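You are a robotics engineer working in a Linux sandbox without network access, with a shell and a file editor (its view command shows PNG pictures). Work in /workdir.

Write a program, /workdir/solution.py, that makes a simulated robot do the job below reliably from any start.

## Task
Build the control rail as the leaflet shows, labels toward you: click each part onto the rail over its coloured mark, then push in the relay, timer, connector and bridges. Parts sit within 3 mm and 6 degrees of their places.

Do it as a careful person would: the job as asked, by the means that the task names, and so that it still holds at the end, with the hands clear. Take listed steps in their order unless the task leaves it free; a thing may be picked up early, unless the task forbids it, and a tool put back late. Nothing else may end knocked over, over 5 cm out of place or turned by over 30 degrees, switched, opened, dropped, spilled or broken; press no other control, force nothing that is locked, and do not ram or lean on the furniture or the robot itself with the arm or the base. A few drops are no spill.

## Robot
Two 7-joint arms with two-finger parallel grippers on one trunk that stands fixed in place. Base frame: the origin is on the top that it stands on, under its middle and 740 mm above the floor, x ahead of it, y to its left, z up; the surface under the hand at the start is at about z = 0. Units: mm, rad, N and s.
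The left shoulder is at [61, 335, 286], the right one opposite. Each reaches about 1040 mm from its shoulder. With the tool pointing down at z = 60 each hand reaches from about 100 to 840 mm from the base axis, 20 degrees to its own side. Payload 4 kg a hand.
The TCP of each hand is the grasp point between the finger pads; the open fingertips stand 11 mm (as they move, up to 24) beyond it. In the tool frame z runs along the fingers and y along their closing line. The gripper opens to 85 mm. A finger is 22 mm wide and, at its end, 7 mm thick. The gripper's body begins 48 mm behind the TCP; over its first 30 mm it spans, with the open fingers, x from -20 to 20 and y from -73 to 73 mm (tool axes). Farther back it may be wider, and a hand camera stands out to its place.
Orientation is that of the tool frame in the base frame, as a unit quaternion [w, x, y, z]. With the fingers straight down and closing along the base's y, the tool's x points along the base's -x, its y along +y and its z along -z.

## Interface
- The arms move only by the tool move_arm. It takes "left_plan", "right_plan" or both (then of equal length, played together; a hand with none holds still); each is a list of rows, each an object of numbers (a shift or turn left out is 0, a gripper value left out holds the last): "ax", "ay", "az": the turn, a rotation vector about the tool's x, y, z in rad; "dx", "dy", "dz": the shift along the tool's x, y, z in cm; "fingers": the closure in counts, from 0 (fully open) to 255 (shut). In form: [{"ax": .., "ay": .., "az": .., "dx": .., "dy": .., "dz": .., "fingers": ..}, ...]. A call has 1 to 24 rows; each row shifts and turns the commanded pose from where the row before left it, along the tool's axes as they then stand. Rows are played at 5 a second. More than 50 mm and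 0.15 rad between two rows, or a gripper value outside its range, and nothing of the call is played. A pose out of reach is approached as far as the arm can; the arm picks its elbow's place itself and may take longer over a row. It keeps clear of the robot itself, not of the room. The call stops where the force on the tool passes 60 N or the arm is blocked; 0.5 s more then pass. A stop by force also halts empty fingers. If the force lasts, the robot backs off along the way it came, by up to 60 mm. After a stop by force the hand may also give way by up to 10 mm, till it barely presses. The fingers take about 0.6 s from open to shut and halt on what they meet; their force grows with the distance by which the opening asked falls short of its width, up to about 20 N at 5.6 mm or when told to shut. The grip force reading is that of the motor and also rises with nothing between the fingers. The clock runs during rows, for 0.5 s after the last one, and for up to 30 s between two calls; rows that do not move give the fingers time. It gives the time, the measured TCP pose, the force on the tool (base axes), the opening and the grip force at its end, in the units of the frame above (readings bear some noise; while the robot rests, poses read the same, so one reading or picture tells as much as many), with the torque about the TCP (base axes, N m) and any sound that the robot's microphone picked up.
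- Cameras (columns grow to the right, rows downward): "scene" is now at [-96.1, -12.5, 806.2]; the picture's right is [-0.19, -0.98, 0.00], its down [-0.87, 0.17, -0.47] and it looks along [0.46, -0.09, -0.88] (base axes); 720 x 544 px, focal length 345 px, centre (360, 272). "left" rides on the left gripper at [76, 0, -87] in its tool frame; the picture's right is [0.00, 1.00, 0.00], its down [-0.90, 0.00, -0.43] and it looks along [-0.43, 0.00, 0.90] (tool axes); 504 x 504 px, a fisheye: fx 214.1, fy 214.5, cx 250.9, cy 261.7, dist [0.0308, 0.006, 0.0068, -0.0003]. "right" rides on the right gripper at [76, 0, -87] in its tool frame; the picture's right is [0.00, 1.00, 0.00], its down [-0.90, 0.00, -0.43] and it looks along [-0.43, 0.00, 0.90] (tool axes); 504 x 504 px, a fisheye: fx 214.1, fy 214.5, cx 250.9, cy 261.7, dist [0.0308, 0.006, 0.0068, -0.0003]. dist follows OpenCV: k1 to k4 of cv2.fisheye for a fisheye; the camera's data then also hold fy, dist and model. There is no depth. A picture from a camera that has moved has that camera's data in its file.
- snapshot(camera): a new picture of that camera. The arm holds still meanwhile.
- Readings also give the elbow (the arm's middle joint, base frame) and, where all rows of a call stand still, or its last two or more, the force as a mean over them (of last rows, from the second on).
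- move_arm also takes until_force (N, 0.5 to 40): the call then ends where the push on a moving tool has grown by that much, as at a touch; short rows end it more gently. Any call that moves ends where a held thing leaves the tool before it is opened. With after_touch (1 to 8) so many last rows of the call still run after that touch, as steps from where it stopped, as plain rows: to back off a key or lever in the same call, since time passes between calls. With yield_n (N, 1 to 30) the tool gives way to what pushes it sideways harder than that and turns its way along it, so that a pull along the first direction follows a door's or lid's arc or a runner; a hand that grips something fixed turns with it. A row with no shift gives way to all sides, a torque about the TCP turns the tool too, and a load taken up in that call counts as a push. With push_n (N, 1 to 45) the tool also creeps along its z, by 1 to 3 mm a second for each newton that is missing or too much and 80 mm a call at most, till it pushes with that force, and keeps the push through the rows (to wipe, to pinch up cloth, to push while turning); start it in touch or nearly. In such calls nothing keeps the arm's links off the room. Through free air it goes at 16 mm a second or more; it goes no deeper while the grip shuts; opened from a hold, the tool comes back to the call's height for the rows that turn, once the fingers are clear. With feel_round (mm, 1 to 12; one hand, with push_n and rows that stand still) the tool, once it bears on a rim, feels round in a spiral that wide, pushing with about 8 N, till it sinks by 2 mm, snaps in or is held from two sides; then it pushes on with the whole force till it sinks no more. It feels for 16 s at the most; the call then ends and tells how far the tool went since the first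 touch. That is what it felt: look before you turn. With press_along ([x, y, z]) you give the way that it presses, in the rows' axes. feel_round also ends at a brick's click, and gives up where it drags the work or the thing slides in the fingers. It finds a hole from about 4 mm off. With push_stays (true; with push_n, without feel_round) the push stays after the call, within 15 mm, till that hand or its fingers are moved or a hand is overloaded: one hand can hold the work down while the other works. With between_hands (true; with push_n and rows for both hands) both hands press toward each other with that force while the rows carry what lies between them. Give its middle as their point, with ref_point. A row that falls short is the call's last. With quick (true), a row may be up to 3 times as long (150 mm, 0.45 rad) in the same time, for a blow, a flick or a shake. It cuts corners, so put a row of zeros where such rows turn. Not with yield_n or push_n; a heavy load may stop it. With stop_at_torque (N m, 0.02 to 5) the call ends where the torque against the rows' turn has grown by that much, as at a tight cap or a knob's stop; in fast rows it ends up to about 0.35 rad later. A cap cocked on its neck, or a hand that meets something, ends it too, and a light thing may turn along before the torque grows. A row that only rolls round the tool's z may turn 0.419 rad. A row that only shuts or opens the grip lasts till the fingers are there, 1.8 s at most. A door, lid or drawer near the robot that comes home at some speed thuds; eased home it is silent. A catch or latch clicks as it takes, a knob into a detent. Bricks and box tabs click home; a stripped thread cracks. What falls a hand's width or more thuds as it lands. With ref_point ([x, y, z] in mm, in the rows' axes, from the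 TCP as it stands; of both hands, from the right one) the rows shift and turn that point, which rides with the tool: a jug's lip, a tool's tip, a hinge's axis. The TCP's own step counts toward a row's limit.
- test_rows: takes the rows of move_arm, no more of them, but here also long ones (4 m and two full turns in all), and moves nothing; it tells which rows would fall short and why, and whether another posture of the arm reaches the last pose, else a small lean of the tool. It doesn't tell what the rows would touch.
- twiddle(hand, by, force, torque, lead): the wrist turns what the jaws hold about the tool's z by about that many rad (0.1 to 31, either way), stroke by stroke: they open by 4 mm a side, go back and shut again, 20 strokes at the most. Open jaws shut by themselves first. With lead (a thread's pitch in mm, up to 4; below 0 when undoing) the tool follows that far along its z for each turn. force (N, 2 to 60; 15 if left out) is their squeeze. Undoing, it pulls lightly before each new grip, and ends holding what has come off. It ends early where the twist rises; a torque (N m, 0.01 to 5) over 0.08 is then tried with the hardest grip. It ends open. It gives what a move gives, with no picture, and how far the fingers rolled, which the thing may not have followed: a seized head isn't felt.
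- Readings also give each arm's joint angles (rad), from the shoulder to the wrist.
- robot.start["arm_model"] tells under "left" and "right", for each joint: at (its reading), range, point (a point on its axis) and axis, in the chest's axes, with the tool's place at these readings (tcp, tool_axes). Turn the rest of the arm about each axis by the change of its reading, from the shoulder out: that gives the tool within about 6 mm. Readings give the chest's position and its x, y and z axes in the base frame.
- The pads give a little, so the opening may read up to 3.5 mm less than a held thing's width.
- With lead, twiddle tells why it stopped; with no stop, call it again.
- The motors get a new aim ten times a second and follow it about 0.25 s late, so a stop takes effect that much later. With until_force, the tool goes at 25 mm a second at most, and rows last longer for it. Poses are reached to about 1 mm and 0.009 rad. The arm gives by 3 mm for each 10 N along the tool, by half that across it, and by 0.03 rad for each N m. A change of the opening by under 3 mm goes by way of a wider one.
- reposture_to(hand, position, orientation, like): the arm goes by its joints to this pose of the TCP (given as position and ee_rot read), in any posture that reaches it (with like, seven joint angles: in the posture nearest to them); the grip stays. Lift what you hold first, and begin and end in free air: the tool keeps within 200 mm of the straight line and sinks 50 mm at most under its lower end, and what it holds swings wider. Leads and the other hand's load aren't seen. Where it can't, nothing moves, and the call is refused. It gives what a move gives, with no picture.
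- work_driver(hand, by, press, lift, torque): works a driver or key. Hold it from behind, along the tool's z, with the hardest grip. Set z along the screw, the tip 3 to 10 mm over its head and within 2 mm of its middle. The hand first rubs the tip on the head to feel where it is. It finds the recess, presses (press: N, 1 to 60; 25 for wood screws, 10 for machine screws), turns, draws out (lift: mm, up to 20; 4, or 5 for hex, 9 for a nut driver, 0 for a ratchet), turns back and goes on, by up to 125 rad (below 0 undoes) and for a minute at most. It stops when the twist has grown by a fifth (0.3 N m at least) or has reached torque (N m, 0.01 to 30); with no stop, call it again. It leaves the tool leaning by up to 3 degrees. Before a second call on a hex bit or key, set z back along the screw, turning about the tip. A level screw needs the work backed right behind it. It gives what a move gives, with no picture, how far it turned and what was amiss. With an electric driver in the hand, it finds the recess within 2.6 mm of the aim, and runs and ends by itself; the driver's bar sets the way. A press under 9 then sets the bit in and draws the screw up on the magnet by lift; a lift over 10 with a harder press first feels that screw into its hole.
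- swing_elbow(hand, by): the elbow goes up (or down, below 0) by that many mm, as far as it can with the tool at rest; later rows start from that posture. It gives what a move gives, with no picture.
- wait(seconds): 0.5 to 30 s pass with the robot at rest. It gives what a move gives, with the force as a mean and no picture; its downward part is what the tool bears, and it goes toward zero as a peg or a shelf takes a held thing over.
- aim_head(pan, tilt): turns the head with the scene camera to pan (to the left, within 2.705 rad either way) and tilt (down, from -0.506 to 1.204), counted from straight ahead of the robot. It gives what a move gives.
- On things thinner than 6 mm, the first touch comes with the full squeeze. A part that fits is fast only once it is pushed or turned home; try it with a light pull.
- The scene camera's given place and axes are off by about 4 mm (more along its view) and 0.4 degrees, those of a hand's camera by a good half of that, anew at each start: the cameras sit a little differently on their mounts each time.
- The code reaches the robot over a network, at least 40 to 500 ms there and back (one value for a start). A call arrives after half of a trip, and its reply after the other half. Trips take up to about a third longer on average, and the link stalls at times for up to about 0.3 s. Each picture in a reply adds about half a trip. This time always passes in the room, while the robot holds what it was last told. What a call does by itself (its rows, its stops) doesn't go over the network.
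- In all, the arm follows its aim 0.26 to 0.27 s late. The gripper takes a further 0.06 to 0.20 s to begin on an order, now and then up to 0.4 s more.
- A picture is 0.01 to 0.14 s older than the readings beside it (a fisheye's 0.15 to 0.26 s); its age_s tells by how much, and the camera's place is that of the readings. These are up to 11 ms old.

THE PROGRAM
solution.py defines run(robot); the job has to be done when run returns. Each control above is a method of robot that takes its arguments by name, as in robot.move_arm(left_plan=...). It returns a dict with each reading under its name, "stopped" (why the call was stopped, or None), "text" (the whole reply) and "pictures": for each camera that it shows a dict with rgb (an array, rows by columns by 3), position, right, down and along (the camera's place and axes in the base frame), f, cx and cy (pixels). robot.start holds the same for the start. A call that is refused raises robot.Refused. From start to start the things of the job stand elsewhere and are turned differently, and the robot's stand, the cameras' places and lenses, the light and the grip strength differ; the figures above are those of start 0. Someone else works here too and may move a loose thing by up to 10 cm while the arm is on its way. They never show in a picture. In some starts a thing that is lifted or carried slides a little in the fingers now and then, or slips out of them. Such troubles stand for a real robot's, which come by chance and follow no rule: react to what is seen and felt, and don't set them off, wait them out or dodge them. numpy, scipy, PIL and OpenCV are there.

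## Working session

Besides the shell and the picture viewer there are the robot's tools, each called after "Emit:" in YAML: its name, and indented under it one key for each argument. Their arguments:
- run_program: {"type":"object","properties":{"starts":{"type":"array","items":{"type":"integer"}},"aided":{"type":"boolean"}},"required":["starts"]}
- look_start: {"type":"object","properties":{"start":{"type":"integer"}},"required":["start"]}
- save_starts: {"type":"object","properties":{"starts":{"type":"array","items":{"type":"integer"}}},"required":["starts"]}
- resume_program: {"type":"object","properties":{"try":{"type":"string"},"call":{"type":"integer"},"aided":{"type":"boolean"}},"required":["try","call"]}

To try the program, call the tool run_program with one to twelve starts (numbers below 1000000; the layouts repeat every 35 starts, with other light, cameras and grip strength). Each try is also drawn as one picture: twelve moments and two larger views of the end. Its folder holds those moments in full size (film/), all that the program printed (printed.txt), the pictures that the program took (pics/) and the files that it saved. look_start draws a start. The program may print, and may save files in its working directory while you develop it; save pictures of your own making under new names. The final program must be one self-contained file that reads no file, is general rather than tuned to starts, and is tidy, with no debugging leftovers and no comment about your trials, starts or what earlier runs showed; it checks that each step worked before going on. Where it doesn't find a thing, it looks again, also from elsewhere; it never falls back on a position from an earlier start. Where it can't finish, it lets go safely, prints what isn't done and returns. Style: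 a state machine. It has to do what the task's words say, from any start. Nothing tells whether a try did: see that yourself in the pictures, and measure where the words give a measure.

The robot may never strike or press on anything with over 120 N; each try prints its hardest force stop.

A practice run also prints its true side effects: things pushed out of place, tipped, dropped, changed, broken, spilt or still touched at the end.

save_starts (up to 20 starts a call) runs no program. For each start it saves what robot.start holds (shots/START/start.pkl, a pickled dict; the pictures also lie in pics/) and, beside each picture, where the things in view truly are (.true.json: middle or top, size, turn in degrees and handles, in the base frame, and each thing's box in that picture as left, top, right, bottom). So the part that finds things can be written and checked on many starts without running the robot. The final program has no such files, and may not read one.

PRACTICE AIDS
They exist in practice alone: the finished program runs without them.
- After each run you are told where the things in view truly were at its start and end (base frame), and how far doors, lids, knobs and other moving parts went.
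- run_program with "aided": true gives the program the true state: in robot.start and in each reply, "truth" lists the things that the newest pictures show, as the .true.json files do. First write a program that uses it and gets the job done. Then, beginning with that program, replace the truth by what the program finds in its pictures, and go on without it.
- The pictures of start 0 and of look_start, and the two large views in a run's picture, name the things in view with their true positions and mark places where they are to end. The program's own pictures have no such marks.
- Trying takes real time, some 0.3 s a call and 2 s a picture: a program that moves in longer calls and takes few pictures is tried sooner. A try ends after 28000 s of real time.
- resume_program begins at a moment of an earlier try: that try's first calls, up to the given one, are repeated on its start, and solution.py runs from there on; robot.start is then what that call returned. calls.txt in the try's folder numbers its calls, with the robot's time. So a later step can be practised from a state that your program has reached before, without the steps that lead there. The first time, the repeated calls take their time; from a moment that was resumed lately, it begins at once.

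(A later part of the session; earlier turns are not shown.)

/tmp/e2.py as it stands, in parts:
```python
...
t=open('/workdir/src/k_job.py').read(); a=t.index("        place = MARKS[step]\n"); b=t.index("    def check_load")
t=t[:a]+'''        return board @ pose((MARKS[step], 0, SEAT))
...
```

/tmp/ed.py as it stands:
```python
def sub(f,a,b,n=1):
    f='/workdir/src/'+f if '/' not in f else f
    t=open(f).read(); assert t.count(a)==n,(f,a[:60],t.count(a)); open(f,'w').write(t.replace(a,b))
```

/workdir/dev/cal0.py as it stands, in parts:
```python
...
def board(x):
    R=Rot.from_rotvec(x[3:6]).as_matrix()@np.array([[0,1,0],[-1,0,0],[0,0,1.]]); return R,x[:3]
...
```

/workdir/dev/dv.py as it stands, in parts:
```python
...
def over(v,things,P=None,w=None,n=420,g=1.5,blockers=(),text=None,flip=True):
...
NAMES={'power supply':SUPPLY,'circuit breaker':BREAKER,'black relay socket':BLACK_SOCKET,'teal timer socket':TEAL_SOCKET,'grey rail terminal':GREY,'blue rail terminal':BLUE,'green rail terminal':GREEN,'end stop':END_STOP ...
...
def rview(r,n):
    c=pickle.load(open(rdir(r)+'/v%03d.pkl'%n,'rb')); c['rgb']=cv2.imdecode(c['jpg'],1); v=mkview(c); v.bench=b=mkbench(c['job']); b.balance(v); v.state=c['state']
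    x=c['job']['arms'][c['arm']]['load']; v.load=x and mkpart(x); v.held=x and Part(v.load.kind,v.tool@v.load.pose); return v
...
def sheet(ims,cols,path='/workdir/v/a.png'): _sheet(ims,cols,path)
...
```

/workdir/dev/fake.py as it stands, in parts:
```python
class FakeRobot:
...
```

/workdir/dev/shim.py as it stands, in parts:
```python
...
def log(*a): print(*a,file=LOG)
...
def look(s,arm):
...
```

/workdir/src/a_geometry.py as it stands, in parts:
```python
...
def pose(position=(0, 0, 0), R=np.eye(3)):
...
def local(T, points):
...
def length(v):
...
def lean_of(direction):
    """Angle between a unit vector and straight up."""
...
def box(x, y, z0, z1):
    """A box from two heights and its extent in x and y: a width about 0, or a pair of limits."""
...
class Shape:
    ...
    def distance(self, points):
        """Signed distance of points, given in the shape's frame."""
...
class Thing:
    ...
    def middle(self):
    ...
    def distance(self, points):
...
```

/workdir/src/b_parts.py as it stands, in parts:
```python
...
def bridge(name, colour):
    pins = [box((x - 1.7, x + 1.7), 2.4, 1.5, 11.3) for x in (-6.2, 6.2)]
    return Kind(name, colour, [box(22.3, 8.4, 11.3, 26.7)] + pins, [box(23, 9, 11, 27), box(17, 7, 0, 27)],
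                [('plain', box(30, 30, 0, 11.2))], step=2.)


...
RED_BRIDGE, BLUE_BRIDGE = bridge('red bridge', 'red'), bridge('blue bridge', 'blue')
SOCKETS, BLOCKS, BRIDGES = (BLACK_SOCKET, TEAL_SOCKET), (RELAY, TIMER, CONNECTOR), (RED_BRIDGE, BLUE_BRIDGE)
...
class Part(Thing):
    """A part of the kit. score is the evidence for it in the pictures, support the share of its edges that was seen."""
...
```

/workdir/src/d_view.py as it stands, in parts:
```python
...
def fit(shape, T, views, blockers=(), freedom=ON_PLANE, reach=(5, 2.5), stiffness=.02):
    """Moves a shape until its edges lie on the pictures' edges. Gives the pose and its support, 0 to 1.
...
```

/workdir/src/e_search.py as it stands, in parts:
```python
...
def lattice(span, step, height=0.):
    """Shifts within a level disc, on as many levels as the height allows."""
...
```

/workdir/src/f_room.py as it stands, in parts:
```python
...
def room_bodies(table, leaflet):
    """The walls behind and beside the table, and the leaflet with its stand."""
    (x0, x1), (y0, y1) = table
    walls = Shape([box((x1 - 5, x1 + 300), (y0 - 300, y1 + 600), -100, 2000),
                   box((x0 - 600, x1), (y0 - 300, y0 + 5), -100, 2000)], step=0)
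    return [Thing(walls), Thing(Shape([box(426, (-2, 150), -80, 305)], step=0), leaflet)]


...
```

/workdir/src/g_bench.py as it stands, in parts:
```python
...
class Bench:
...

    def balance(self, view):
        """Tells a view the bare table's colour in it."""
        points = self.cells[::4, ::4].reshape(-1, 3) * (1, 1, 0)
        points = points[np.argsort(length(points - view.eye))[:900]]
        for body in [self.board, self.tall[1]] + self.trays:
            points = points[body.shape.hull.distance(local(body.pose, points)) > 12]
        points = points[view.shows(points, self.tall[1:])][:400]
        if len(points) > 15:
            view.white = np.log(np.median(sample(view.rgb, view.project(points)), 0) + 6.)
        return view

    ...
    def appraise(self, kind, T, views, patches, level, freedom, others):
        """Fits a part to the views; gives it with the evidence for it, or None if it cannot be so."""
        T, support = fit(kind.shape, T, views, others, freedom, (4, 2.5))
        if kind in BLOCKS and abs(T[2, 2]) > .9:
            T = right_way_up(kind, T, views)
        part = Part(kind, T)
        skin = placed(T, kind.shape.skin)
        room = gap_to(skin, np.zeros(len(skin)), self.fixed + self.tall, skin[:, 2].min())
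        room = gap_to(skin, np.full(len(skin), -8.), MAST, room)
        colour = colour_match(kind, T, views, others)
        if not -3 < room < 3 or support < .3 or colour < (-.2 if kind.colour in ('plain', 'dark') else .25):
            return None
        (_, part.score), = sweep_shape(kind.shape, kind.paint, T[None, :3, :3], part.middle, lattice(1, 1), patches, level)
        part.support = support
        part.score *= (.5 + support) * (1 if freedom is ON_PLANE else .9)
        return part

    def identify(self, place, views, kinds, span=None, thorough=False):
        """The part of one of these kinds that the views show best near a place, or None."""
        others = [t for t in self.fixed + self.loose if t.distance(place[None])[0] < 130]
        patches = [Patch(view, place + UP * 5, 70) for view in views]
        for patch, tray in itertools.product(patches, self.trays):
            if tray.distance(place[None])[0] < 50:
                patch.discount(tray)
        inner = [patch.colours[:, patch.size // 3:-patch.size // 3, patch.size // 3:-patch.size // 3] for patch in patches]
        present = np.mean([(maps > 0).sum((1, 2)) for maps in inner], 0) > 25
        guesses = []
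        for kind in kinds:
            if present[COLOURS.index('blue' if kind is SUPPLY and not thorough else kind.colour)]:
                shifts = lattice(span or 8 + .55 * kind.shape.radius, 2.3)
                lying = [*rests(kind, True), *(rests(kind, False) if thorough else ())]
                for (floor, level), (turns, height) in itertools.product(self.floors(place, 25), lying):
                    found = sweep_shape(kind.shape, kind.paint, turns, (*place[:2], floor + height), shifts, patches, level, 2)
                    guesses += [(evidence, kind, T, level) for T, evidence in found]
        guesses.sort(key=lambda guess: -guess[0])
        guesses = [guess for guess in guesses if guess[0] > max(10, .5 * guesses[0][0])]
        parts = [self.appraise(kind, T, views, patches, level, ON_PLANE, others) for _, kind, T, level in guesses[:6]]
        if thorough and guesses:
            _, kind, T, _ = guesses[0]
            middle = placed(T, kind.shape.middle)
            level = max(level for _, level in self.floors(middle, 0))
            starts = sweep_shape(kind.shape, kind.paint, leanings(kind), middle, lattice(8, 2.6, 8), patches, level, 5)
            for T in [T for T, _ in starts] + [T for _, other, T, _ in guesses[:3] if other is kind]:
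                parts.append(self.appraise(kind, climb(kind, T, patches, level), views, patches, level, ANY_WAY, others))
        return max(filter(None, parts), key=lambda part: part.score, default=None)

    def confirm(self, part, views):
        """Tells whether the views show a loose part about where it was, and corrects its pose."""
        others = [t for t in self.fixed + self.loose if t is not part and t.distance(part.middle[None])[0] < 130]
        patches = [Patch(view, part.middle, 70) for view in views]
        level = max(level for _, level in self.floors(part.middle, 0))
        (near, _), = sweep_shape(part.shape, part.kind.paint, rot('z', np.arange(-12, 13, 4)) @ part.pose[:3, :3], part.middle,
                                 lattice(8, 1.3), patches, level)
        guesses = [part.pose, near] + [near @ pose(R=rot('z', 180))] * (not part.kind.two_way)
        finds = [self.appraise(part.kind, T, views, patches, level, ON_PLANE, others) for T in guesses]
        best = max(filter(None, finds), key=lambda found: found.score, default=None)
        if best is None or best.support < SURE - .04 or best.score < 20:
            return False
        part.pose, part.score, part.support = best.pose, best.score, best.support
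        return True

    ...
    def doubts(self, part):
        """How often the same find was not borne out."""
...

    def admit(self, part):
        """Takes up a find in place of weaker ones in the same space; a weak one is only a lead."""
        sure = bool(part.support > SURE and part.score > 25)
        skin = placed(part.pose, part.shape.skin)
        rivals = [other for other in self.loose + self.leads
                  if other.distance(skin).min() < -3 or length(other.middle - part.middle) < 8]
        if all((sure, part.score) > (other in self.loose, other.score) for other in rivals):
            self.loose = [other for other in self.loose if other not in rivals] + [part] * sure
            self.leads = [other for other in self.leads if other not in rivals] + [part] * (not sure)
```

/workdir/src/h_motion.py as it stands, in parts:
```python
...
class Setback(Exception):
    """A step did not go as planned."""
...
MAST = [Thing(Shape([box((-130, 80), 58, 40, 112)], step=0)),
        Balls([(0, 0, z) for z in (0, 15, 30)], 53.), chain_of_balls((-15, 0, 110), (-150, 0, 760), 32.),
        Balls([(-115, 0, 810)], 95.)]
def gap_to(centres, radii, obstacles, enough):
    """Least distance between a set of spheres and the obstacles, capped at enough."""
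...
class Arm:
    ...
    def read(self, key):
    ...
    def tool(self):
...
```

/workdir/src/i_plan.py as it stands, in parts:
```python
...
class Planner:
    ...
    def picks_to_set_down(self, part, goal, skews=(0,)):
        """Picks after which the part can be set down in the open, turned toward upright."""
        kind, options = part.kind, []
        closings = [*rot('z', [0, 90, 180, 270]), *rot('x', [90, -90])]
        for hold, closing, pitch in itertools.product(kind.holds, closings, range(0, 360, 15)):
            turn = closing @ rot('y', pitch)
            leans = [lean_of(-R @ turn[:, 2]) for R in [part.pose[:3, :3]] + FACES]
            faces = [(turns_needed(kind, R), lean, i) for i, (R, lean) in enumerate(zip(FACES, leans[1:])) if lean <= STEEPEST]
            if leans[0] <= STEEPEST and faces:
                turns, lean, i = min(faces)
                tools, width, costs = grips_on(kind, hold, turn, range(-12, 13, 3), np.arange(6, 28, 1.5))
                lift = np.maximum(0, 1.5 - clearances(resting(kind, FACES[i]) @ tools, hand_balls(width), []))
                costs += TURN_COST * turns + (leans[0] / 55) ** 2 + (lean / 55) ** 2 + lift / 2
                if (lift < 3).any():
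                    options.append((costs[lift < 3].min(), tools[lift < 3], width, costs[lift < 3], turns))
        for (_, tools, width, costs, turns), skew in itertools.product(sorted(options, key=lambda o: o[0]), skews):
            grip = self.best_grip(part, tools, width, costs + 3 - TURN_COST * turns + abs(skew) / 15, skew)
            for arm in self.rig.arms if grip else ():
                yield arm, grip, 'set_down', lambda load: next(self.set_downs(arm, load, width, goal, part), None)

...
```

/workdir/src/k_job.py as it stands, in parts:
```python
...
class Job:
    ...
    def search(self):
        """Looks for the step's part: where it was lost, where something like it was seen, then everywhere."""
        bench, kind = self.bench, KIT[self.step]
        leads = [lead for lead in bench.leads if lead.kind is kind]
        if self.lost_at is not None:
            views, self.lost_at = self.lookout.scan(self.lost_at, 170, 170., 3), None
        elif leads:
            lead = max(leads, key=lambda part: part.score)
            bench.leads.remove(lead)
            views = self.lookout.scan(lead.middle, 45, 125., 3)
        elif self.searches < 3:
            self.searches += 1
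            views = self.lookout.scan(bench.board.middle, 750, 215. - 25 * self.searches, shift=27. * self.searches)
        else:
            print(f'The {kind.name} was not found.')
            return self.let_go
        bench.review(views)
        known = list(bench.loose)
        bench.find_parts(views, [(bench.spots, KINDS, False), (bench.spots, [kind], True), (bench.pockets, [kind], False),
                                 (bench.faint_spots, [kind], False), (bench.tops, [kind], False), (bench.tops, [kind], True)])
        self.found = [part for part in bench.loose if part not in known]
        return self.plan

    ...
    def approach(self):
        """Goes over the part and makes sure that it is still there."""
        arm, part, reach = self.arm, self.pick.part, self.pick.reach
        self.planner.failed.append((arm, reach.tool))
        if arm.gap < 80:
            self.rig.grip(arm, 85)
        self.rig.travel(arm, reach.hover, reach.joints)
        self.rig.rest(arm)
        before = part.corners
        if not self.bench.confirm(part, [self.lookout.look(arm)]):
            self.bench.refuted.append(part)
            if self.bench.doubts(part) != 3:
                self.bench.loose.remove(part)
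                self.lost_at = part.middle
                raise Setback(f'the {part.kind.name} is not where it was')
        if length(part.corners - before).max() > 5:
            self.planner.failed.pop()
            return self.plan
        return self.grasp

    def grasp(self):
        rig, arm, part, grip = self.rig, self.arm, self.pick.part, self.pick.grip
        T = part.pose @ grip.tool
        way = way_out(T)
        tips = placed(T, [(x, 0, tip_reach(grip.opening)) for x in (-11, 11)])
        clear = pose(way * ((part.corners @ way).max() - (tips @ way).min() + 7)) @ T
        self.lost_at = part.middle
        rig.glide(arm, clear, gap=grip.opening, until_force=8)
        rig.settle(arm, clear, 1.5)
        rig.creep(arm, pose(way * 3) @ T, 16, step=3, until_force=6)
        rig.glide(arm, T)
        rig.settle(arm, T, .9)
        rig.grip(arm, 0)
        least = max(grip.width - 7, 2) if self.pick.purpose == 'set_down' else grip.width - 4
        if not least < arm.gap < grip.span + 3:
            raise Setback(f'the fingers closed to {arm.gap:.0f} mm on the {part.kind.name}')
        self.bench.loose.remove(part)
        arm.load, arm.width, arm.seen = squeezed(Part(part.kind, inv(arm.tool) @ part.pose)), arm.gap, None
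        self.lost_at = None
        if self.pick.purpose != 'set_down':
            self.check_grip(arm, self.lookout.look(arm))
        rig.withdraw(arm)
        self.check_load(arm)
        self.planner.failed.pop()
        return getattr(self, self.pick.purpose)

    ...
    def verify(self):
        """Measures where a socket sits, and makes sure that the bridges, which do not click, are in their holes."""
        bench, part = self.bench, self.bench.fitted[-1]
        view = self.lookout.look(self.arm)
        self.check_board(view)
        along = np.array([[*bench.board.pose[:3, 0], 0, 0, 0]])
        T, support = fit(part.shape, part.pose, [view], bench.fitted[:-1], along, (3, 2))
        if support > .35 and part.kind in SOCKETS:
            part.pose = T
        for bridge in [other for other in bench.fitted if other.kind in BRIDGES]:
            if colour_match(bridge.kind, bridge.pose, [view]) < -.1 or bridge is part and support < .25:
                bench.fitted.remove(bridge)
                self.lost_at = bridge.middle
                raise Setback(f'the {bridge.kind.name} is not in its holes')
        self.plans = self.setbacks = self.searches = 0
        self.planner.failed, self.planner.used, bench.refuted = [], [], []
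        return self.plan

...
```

```bash
cd /workdir; cat > /tmp/e4.py <<'E'
exec(open('/tmp/ed.py').read())
sub('b_parts.py',"box(17, 7, 0, 27)","box(17, 4, 0, 27)")
sub('i_plan.py',"                if (lift < 3).any():","                if (lift < 3).any() and width > 6:")
sub('f_room.py',"box(426, (-2, 150), -80, 305)","box(442, (-6, 150), -80, 305)")
sub('g_bench.py',"""self.fixed + self.tall, skin[:, 2].min())
        room = gap_to(skin, np.full(len(skin), -8.), MAST, room)""","""self.fixed, skin[:, 2].min())
        room = gap_to(skin, np.full(len(skin), -12.), MAST + self.tall, room)""")
sub('g_bench.py',"""    def admit(self, part):""","""    def refute(self, part):
        \"\"\"Notes that a find was not borne out, and tells how often that was so.\"\"\"
        self.refuted.append(Part(part.kind, part.pose))
        return self.doubts(part)

    def admit(self, part):""")
sub('k_job.py',"""        if not self.bench.confirm(part, [self.lookout.look(arm)]):
            self.bench.refuted.append(part)
            if self.bench.doubts(part) != 3:
                self.bench.loose.remove(part)
                self.lost_at = part.middle
                raise Setback(f'the {part.kind.name} is not where it was')
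""","""        if not self.bench.confirm(part, [self.lookout.look(arm)]) and self.bench.refute(part) != 3:
            self.bench.loose.remove(part)
            self.lost_at = part.middle
            raise Setback(f'the {part.kind.name} is not where it was')
""")
sub('k_job.py',"""            raise Setback(f'the fingers closed to""","""            if self.bench.refute(part) > 1:
                self.bench.loose.remove(part)
            raise Setback(f'the fingers closed to""")
sub('k_job.py',"""            self.searches += 1
""","""            self.searches += 1
            bench.refuted = bench.refuted if self.searches < 3 else []
""")
sub('k_job.py',"""        along = np.array([[*bench.board.pose[:3, 0], 0, 0, 0]])
        T, support = fit(part.shape, part.pose, [view], bench.fitted[:-1], along, (3, 2))
        if support > .35 and part.kind in SOCKETS:
            part.pose = T
""","""        T, support = fit(part.shape, part.pose, [view], bench.fitted[:-1], reach=(3, 2))
        shift = local(part.pose, T[:3, 3])
        seen = support > .3 and length(shift) < 3.5
        if seen and part.kind in SOCKETS:
            part.pose = part.pose @ pose(shift * (.7, 0, 0))
""")
sub('k_job.py',"bridge is part and support < .25:","bridge is part and not seen:")
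E
python /tmp/e4.py; grep -h -B1 "SETBACK.*slid" runs/020*/log.txt | grep HELD | cut -c4-130; grep -h HELD runs/020*/log.txt | python -c "
import sys,re,numpy as np
a=[]
for l in sys.stdin:
    m=re.search(r'HELD (.*) (\w+) v.*slip ([\d.]+)/([-\d.]+) sup ([\d.]+) true \[(.*)\]',l)
    if m: a.append((float(m[3]),float(m[4]),float(m[5]),np.linalg.norm(np.array(m[6].split(),float)),l))
print(len(a)); [print(x[4][4:120].rstrip()) for x in a if x[3]>2.6 and max(x[1],0)<2.1 and x[0]<3.2][:10]"
```

```text
HELD breaker insert v 33 across 2.3 rot 4.4 slip 4.3/4.3 sup 0.36 true [-0.   0.5  5.1] tilt 1
HELD grey terminal carry v 81 across 4.4 rot 8.2 slip 6.8/7.0 sup 0.47 true [ 0.4 -0.3  4.7] tilt 2
HELD red bridge insert v 167 across 6.2 rot -8.4 slip 7.5/7.5 sup 0.52 true [ -0.2  -0.3 -10.1] tilt 179
HELD green terminal insert v 86 across 3.6 rot 4.4 slip 4.8/5.8 sup 0.51 true [-0.6  0.2  5.8] tilt 2
HELD black socket carry v 58 across 1.1 rot 4.9 slip 2.0/2.3 sup 0.45 true [0.3 0.  2.4] tilt 0
HELD blue bridge hand_over v 153 across 7.2 rot -27.6 slip 8.8/9.3 sup 0.43 true [ 4.  -0.3  3.3] tilt 49
HELD power supply carry v 28 across 1.4 rot 3.6 slip 2.8/2.2 sup 0.50 true [ 1.4 -0.3 -0. ] tilt 0
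HELD grey terminal carry v 56 across 3.7 rot 5.3 slip 5.2/5.5 sup 0.49 true [ 0.1 -0.6  6.8] tilt 3
HELD end stop carry v 90 across -2.4 rot -14.4 slip 6.3/6.2 sup 0.50 true [-0.1 -0.2  5. ] tilt 3
682
ELD breaker carry v 32 across 0.2 rot 0.7 slip 0.6/0.6 sup 0.35 true [0.1 0.4 5.3] tilt 2
ELD black socket carry v 61 across 1.0 rot 5.3 slip 2.0/1.3 sup 0.45 true [0.3 0.5 2.6] tilt 0
ELD black socket insert v 62 across 1.2 rot -0.1 slip 1.3/1.3 sup 0.50 true [-0.   0.7  3.5] tilt 0
ELD power supply carry v 26 across 0.8 rot 2.2 slip 1.7/1.7 sup 0.44 true [-0.  -0.1  2.6] tilt 0
ELD power supply insert v 27 across 0.9 rot 2.3 slip 1.8/1.8 sup 0.42 true [0.2 0.3 2.9] tilt 0
ELD red bridge grasp v 163 across -0.3 rot 0.8 slip 0.4/-1.0 sup 0.36 true [-10.4  -0.3  -0.8] tilt 90
ELD red bridge hand_over v 164 across 0.1 rot 1.5 slip 0.3/0.5 sup 0.37 true [-9.8  0.2 -0.6] tilt 135
ELD red bridge hand_over v 165 across 0.2 rot -0.1 slip 0.2/-1.0 sup 0.51 true [-0.1  0.4 -9.9] tilt 135
ELD red bridge carry v 166 across -0.6 rot -0.8 slip 0.8/0.8 sup 0.30 true [ -0.4   0.  -10.4] tilt 179
ELD red bridge grasp v 169 across 2.0 rot -1.5 slip 2.1/-1.0 sup 0.41 true [-3.2  0.3 -1.4] tilt 180
ELD red bridge carry v 170 across 0.8 rot -2.0 slip 1.2/1.3 sup 0.43 true [-3.2 -0.6 -0.5] tilt 180
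ELD red bridge grasp v 172 across 1.5 rot -1.1 slip 1.8/-1.0 sup 0.34 true [-3.3  0.4 -1.4] tilt 180
ELD red bridge carry v 173 across 0.7 rot -2.1 slip 1.1/1.0 sup 0.34 true [-3.1 -0.  -1. ] tilt 179
ELD red bridge grasp v 178 across 1.2 rot -0.3 slip 1.2/-1.0 sup 0.36 true [-3.9  0.1 -1.4] tilt 180
ELD red bridge carry v 179 across 0.7 rot -2.5 slip 1.1/0.9 sup 0.40 true [-3.3 -0.5 -1.1] tilt 179
ELD black socket carry v 35 across 0.8 rot 0.3 slip 0.9/1.5 sup 0.41 true [-0.9  0.6  2.4] tilt 0
```

```bash
cd /workdir; grep -n "PICK\|view 16[0-3]\|SETBACK" runs/020_start24/log.txt | tail -22 | cut -c1-140 | head -14; python - <<'E'
exec(open('/workdir/dev/dv.py').read())
ims=[]
for n in (162,163):
    v=rview('/workdir/runs/020_start24',n); b=v.bench
    ps=[p for p in b.loose if p.kind is RED_BRIDGE]+([v.held] if v.held else []); print([(p.middle.round(),p.support,p.score) for p in ps],[(t['centre'],t['tilt'],t['yaw']) for t in v.truth if 'red b' in t['name']])
    p=min(ps,key=lambda p:length(p.middle-v.tool[:3,3])); ims+=[over(v,p,w=100,n=300),over(v,[],P=p.middle,w=100,n=300,g=1)]
sheet(ims,4)
E
```

```text
1186:   PICK [306. -83.  66.] up 56 left set_down tip [-2.6  3.4 18.3] w 16 53.908383243036674 lean 42 cost 13.8 seen 0.53 96
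1193:SETBACK the fingers closed to 0 mm on the red bridge
1220:   PICK [303. -85.  66.] up 56 left set_down tip [-2.2  2.  18.5] w 16 53.9083832430366 lean 42 cost 15.7 seen 0.47 71
1225:SETBACK the fingers closed to 0 mm on the red bridge
1252:   PICK [305. -84.  66.] up 56 left set_down tip [ 0.5  2.8 19.4] w 16 53.90838324303678 lean 42 cost 15.9 seen 0.55 95
1259:SETBACK the fingers closed to 0 mm on the red bridge
1284:SETBACK the red bridge is not where it was
1299:   view 160 left
1305:   view 161 right
1307:   PICK [213.  81.   6.] up 92 right set_down tip [ 1.  -1.5 18.9] w 16 52.7477656495761 lean 2 cost 5.2 seen 0.44 88
1327:   view 162 right
1329:   PICK [149. 136.   4.] up 90 right hand_over tip [-0.  -2.5  7. ] w 23 38 lean 0 cost 4.2 seen 0.43 80
1335:   view 163 right
1370:SETBACK the red bridge has slid in the hand
[(array([207.,  73.,   4.]), 0.6771306387675025, 151.14591980115526), (array([152., 133.,   4.]), 0.0, 0.0)] [([149.0, 126.0, 5.0], 90, 180.0), ([310.0, -84.0, 62.0], 0, 86.0)]
[(array([207.,  73.,   4.]), 0.6771306387675025, 151.14591980115526), (array([149., 136.,   4.]), 0.0, 0.0)] [([149.0, 126.0, 5.0], 90, 180.0), ([310.0, -84.0, 62.0], 0, 86.0)]
```

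View /workdir/v/a.png

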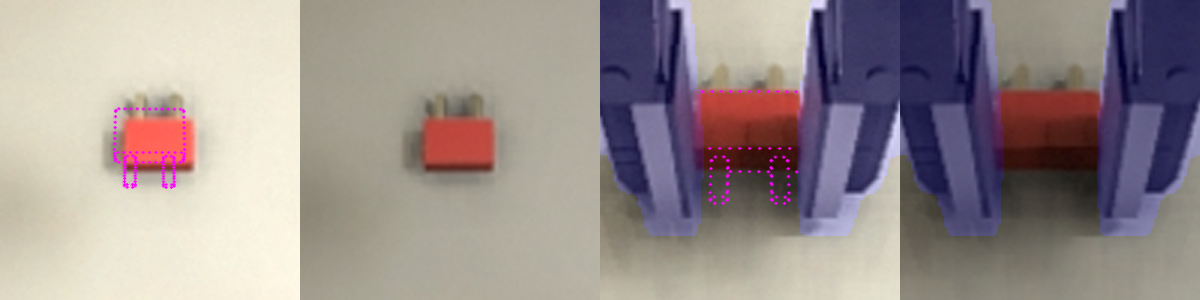

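```bash
cd /workdir; cat > /tmp/e5.py <<'E'
exec(open('/tmp/ed.py').read())
sub('g_bench.py',"def identify(self, place, views, kinds, span=None, thorough=False):","def identify(self, place, views, kinds, thorough=False, but=None):")
sub('g_bench.py',"""        others = [t for t in self.fixed + self.loose if t.distance(place[None])[0] < 130]
""","""        others = self.round_about(place, but)
""")
sub('g_bench.py',"lattice(span or 8 + .55 * kind.shape.radius, 2.3)","lattice(12 if but else 8 + .55 * kind.shape.radius, 2.3)")
sub('g_bench.py',"""        others = [t for t in self.fixed + self.loose if t is not part and t.distance(part.middle[None])[0] < 130]
""","""        others = self.round_about(part.middle, part)
""")
sub('g_bench.py',"""        best = max(filter(None, finds), key=lambda found: found.score, default=None)
        if best is None""","""        if not any(found and found.support > .52 for found in finds):
            finds.append(self.identify(part.middle, views, [part.kind], but=part))
        best = max(filter(None, finds), key=lambda found: found.score, default=None)
        if best is None""")
sub('g_bench.py',"""    def balance(self, view):""","""    def round_about(self, place, but=None):
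        return [thing for thing in self.fixed + self.loose if thing is not but and thing.distance(place[None])[0] < 130]

    def balance(self, view):""")
E
python /tmp/e5.py; grep -n "span=" src/g_bench.py src/k_job.py; cat > /tmp/t7.py <<'E'
exec(open('/workdir/dev/dv.py').read())
# every hover view: does confirm still agree with the truth?
n=bad=0; t0=time.time()
for r in sorted(glob.glob('/workdir/runs/020_start*'))[int(sys.argv[1])::2]:
    L=open(r+'/log.txt').read().split('\n')
    for i,l in enumerate(L):
        if l.startswith('grasp') and L[i-1].startswith('   view'):
            v=rview(r,int(L[i-1].split()[1])); b=v.bench; m=np.array(L[i+1].split('[')[1].split(']')[0].split(),float); p=min(b.loose,key=lambda q:length(q.middle-m)); sup=float(L[i+1].split()[-2])
            if sup>.53: continue
            before=p.corners; ok=b.confirm(p,[v]); n+=1
            t=min([t for t in v.truth if NAMES.get(t['name']) is p.kind] or [None],key=lambda t:t and length(np.array(t['centre'])-p.middle))
            if length(p.corners-before).max()>5 or not ok: print(r[-7:],L[i-1].strip(),p.kind.name,ok,'%.2f->%.2f'%(sup,p.support),p.middle.round(),'up %.0f'%lean_of(p.pose[:3,2]),t and (t['centre'],t['tilt']))
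print(n,time.time()-t0)
E
python /tmp/t7.py 0 & python /tmp/t7.py 1; wait
```

```text
14 7.739283084869385
start24 view 146 left red bridge True 0.47->0.46 [303. -84.  66.] up 56 ([310.0, -84.0, 62.0], 0)
start24 view 162 right red bridge True 0.43->0.65 [149. 127.   4.] up 90 ([149.0, 126.0, 5.0], 90)
start30 view 59 left grey terminal True 0.48->0.48 [473. 522.  23.] up 0 ([473.0, 521.0, 23.0], 0)
28 11.681432008743286
```

```bash
cd /workdir; ls; wc -l src/*.py dev/*; cat dev/mk.sh; cat dev/shim.py
```

```text
bak
bak_src_2051
data
dev
pics
runs
shots
solution.py
src
start0
tab.py
v
   219 src/a_geometry.py
   132 src/b_parts.py
    50 src/c_gripper.py
   131 src/d_view.py
   147 src/e_search.py
   119 src/f_room.py
   286 src/g_bench.py
   361 src/h_motion.py
   292 src/i_plan.py
   102 src/j_look.py
   418 src/k_job.py
     4 dev/L
    59 dev/base0.py
    99 dev/base1.py
    82 dev/cal0.py
    30 dev/cal1.py
     1 dev/cams0.pkl
    50 dev/dims.py
    40 dev/dims2.py
   108 dev/dv.py
    19 dev/ex1.py
    26 dev/ex2.py
    35 dev/ex3.py
    23 dev/ex4.py
    79 dev/ex5.py
    29 dev/ex6.py
    26 dev/ex7.py
    17 dev/ex8.py
    12 dev/ex9.py
    14 dev/exlib.py
    16 dev/exp_bridge.py
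    34 dev/exp_zone.py
    14 dev/fake.py
    12 dev/kin0.py
     6 dev/mk.sh
    38 dev/room0.py
    99 dev/shim.py
    73 dev/sv1.py
    54 dev/vt.py
  3356 total
#!/bin/bash
# mk.sh [dev|final] [resume file]
cd /workdir
if [ "$1" = final ]; then cat src/[a-y]_*.py > solution.py; else cat src/[a-y]_*.py dev/shim.py $EXTRA > solution.py; fi
if [ -n "$2" ]; then sed -i "s#^RESUME=None#RESUME='$2'#" solution.py; fi
python -c "import ast;ast.parse(open('/workdir/solution.py').read())" && python -m pyflakes solution.py 2>/dev/null


# ---- dev shim
import pickle, os, time, traceback
np.set_printoptions(precision=2,suppress=True,linewidth=200)
LOG=open('log.txt','w',buffering=1); ST=dict(n=0,v=0,state='',job=None,truth=None)
def note(r):
    return ' | '.join(l for l in r['text'].split('\n') if not l.startswith(('time','left_','right_','chest','head','left joints','right joints')))
def log(*a): print(*a,file=LOG)
class Rb:
    def __init__(s,r): s.r=r; s.start=r.start; s.Refused=r.Refused
    def __getattr__(s,k):
        def f(**kw):
            try: r=getattr(s.r,k)(**kw)
            except s.Refused as e: log('   REFUSED',k,kw.get('hand'),np.round(kw.get('position',0)),e,np.array(kw.get('like',0)),'from',ST['job'].rig.reading.get(kw.get('hand','left')+'_joint angles')); raise
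            ST['n']+=1
            if r.get('truth'): ST['truth']=r['truth']
            if k!='snapshot':
                h=kw.get('hand') or ('left' if 'left_plan' in kw else 'right'); rows=kw.get(h+'_plan')
                d='' if not rows else '%dx[%s]'%(len(rows),' '.join('%.1f'%(10*sum(x.get(c,0) for x in rows)) for c in('dx','dy','dz')))+(' f%d'%rows[0]['fingers'] if 'fingers' in rows[0] else '')
                log('   %d %.0fs'%(ST['n'],r['time']),k[:4],h[0],d,{a:b for a,b in kw.items() if a not in('hand','position','like','orientation',h+'_plan')} or '',np.array(r[h+'_position']),'F',np.array(r[h+'_force']),'g',r[h+'_finger_gap'],r[h+'_grip_force'],note(r)[:160])
            return r
        return f
def dump(t): return dict(kind=t.kind.name,pose=t.pose,score=t.score,support=t.support,step=t.step)
def state_of(j):
    b=j.bench
    return dict(table=b.table,leaflet=b.leaflet,board=b.board.pose,trays=[(TRAYS.index(t.shape),t.pose) for t in b.trays],loose=[dump(p) for p in b.loose],fitted=[dump(p) for p in b.fitted],leads=[dump(p) for p in b.leads],
        arms={a.name:dict(mount=a.mount,load=a.load and dump(a.load),seen=a.seen and dump(a.seen),width=a.width,tool=a.tool,joints=a.joints,gap=a.gap) for a in j.rig.arms},arm=j.arm and j.arm.name,lost_at=j.lost_at,snaps=j.rig.snaps-j.rig.pops)
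_look=Rig.look
def look(s,arm):
    v=_look(s,arm); j=ST['job']; ST['v']+=1
    log('   view',ST['v'],arm.name)
    pickle.dump(dict(jpg=cv2.imencode('.png',v.rgb)[1],given=v.given,pose=v.pose,focal=v.focal,centre=v.centre,lens=v.lens,tool=v.tool,gap=v.gap,arm=arm.name,other=v.bodies[-1].centres,other_r=v.bodies[-1].radii,truth=ST['truth'],state=ST['state'],job=state_of(j),call=ST['n']),open('v%03d.pkl'%ST['v'],'wb'))
    return v
Rig.look=look
def load_state(j,d):
    K={k.name:k for k in KINDS}
    def mk(x):
        p=Part(K[x['kind']],x['pose']); p.score,p.support,p.step=x['score'],x['support'],x['step']; return p
    b=j.bench=Bench(d['table'],Thing(BOARD,d['board']),[Thing(TRAYS[k],T) for k,T in d['trays']],d['leaflet'])
    b.loose,b.fitted,b.leads=[[mk(x) for x in d[k]] for k in('loose','fitted','leads')]
    j.rig.room=b.tall; j.lookout,j.planner=Lookout(j.rig,b),Planner(j.rig,b); j.lost_at=d['lost_at']; j.rig.snaps=d.get('snaps',sum(p.kind not in BRIDGES for p in b.fitted))
    for a in j.rig.arms:
        x=d['arms'][a.name]; a.mount=x['mount']; a.load=x['load'] and mk(x['load']); a.width=x['width']; a.seen=x['seen'] and mk(x['seen'])
        if d['arm']==a.name: j.arm=a
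def true_near(kind,P):
    c=[t for t in ST['truth'] or [] if t['name'].split()[-1]==kind.name.split()[-1] and 'centre' in t]
    return min(c,key=lambda t:length(np.array(t['centre'])-P),default=None)
_fl=Lookout.find_load
def fl(s,arm,view):
    r=_fl(s,arm,view); ac=unit(np.cross((0,1,0),arm.load.middle-CAMERA)); t=true_near(r.kind,arm.held.middle)
    log('   HELD',r.kind.name,ST['state'],'v',ST['v'],'across %.1f rot %.1f slip %.1f/%.1f sup %.2f'%((r.middle-arm.load.middle)@ac,np.degrees(offset(arm.load.pose,r.pose)[1][1]),slip(r,arm.load),slip(r,arm.seen) if arm.seen else -1,r.support),
        t and 'true %s tilt %s'%((local(arm.tool,t['centre'])-arm.load.middle).round(1),t.get('tilt')))
    return r
Lookout.find_load=fl
_press=Job.press
def press(s,T):
    n=s.rig.snaps; r=_press(s,T); log('   PRESS',s.arm.load.kind.name,s.arm.name,r,'snap',s.rig.snaps-n,'pops',s.rig.pops,(s.bench.board.pose[:3,:3].T@(s.arm.tool-T)[:3,3]).round(1)); return r
Job.press=press
_verify=Job.verify
def verify(s):
    p=s.bench.fitted[-1]; a=local(s.bench.board.pose,p.pose[:3,3]); r=_verify(s); b=local(s.bench.board.pose,p.pose[:3,3]); m=MARKS[p.step] if p.step<13 else a[0]; t=true_near(p.kind,p.middle)
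    log('   FIT',p.kind.name,'tool %.1f seen %.1f'%(a[0]-m,b[0]-m),t and 'true %s'%(local(p.pose,t['centre'])-p.shape.middle).round(1)); return r
verify.__name__='verify'; Job.verify=verify
INJECT=0
RNG=[None]
_creep=Rig.creep
def creep(s,arm,T,stride,**k):
    if INJECT and ST['state']=='carry' and arm.load:
        if RNG[0] is None: RNG[0]=np.random.default_rng(int(abs(s.robot.start['left_position'][0]*1000+s.robot.start['right_position'][1]*77)))
        g=RNG[0]
        if g.random()<INJECT:
            d=np.r_[g.normal(0,35,2),0] if g.random()<.6 else (T-arm.tool)[:3,3]*g.random()
            s.shift(arm,d); s.grip(arm,arm.width+14); s.grip(arm,0); log('   INJECTED',arm.load.kind.name,d.round()); ST['job'].check_load(arm)
    return _creep(s,arm,T,stride,**k)
Rig.creep=creep
RESUME=None
def run(robot):
    t0=time.process_time(); rb=Rb(robot)
    if RESUME:
        d=pickle.load(open(RESUME,'rb')); rb.start=dict(robot.start); rb.start.setdefault('arm_model',d['arm_model'])
    j=ST['job']=Job(rb); state=j.find_room
    if RESUME:
        load_state(j,d); j.lookout.field=d['field']; state=getattr(j,d['next']); ST['n']=d['call']
    while state:
        ST['state']=state.__name__
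        log(state.__name__, KIT[j.step].name if j.bench and j.step<19 else '','cpu %.0f'%(time.process_time()-t0))
        if state.__name__=='grasp':
            p=j.pick; log('   PICK',p.part.middle.round(),'up %.0f'%lean_of(p.part.pose[:3,2]),p.arm.name,p.purpose,'tip',placed(p.grip.tool,(0,0,tip_reach(p.grip.width))).round(1),'w',p.grip.width,p.grip.opening,'lean %.0f'%lean_of(-p.reach.tool[:3,2]),'cost %.1f'%p.cost,'seen %.2f %.0f'%(p.part.support,p.part.score))
        if state.__name__ in('plan','carry','hand_over','set_down','search'):
            try: pickle.dump(dict(state_of(j),next=state.__name__,call=ST['n'],arm_model=rb.start['arm_model'],field=None),open('s%04d.pkl'%ST['n'],'wb'))
            except Exception as e: log('nosave',e)
        try: state=state()
        except Setback as e: ST['sb']=ST.get('sb',0)+1; ST['sb']<9 and print('%s %d: %s'%(ST['state'],ST['n'],str(e)[:48])); log('SETBACK',e); state=j.recover
        except Exception:
            tb=traceback.format_exc(); print('BUG',ST['n'],tb[-600:]); log('BUG',tb); state=j.recover; ST['bugs']=ST.get('bugs',0)+1
            if ST['bugs']>4: break
        if RESUME and j.lookout.field is None and not any(a.load for a in j.rig.arms) and j.rig.arms[0].gap>80: j.lookout.field=_look(j.rig,j.rig.arms[0])
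    print('sim %.0f s, cpu %.0f s, calls %d, views %d'%(j.rig.reading['time'],time.process_time()-t0,ST['n'],ST['v']))
```

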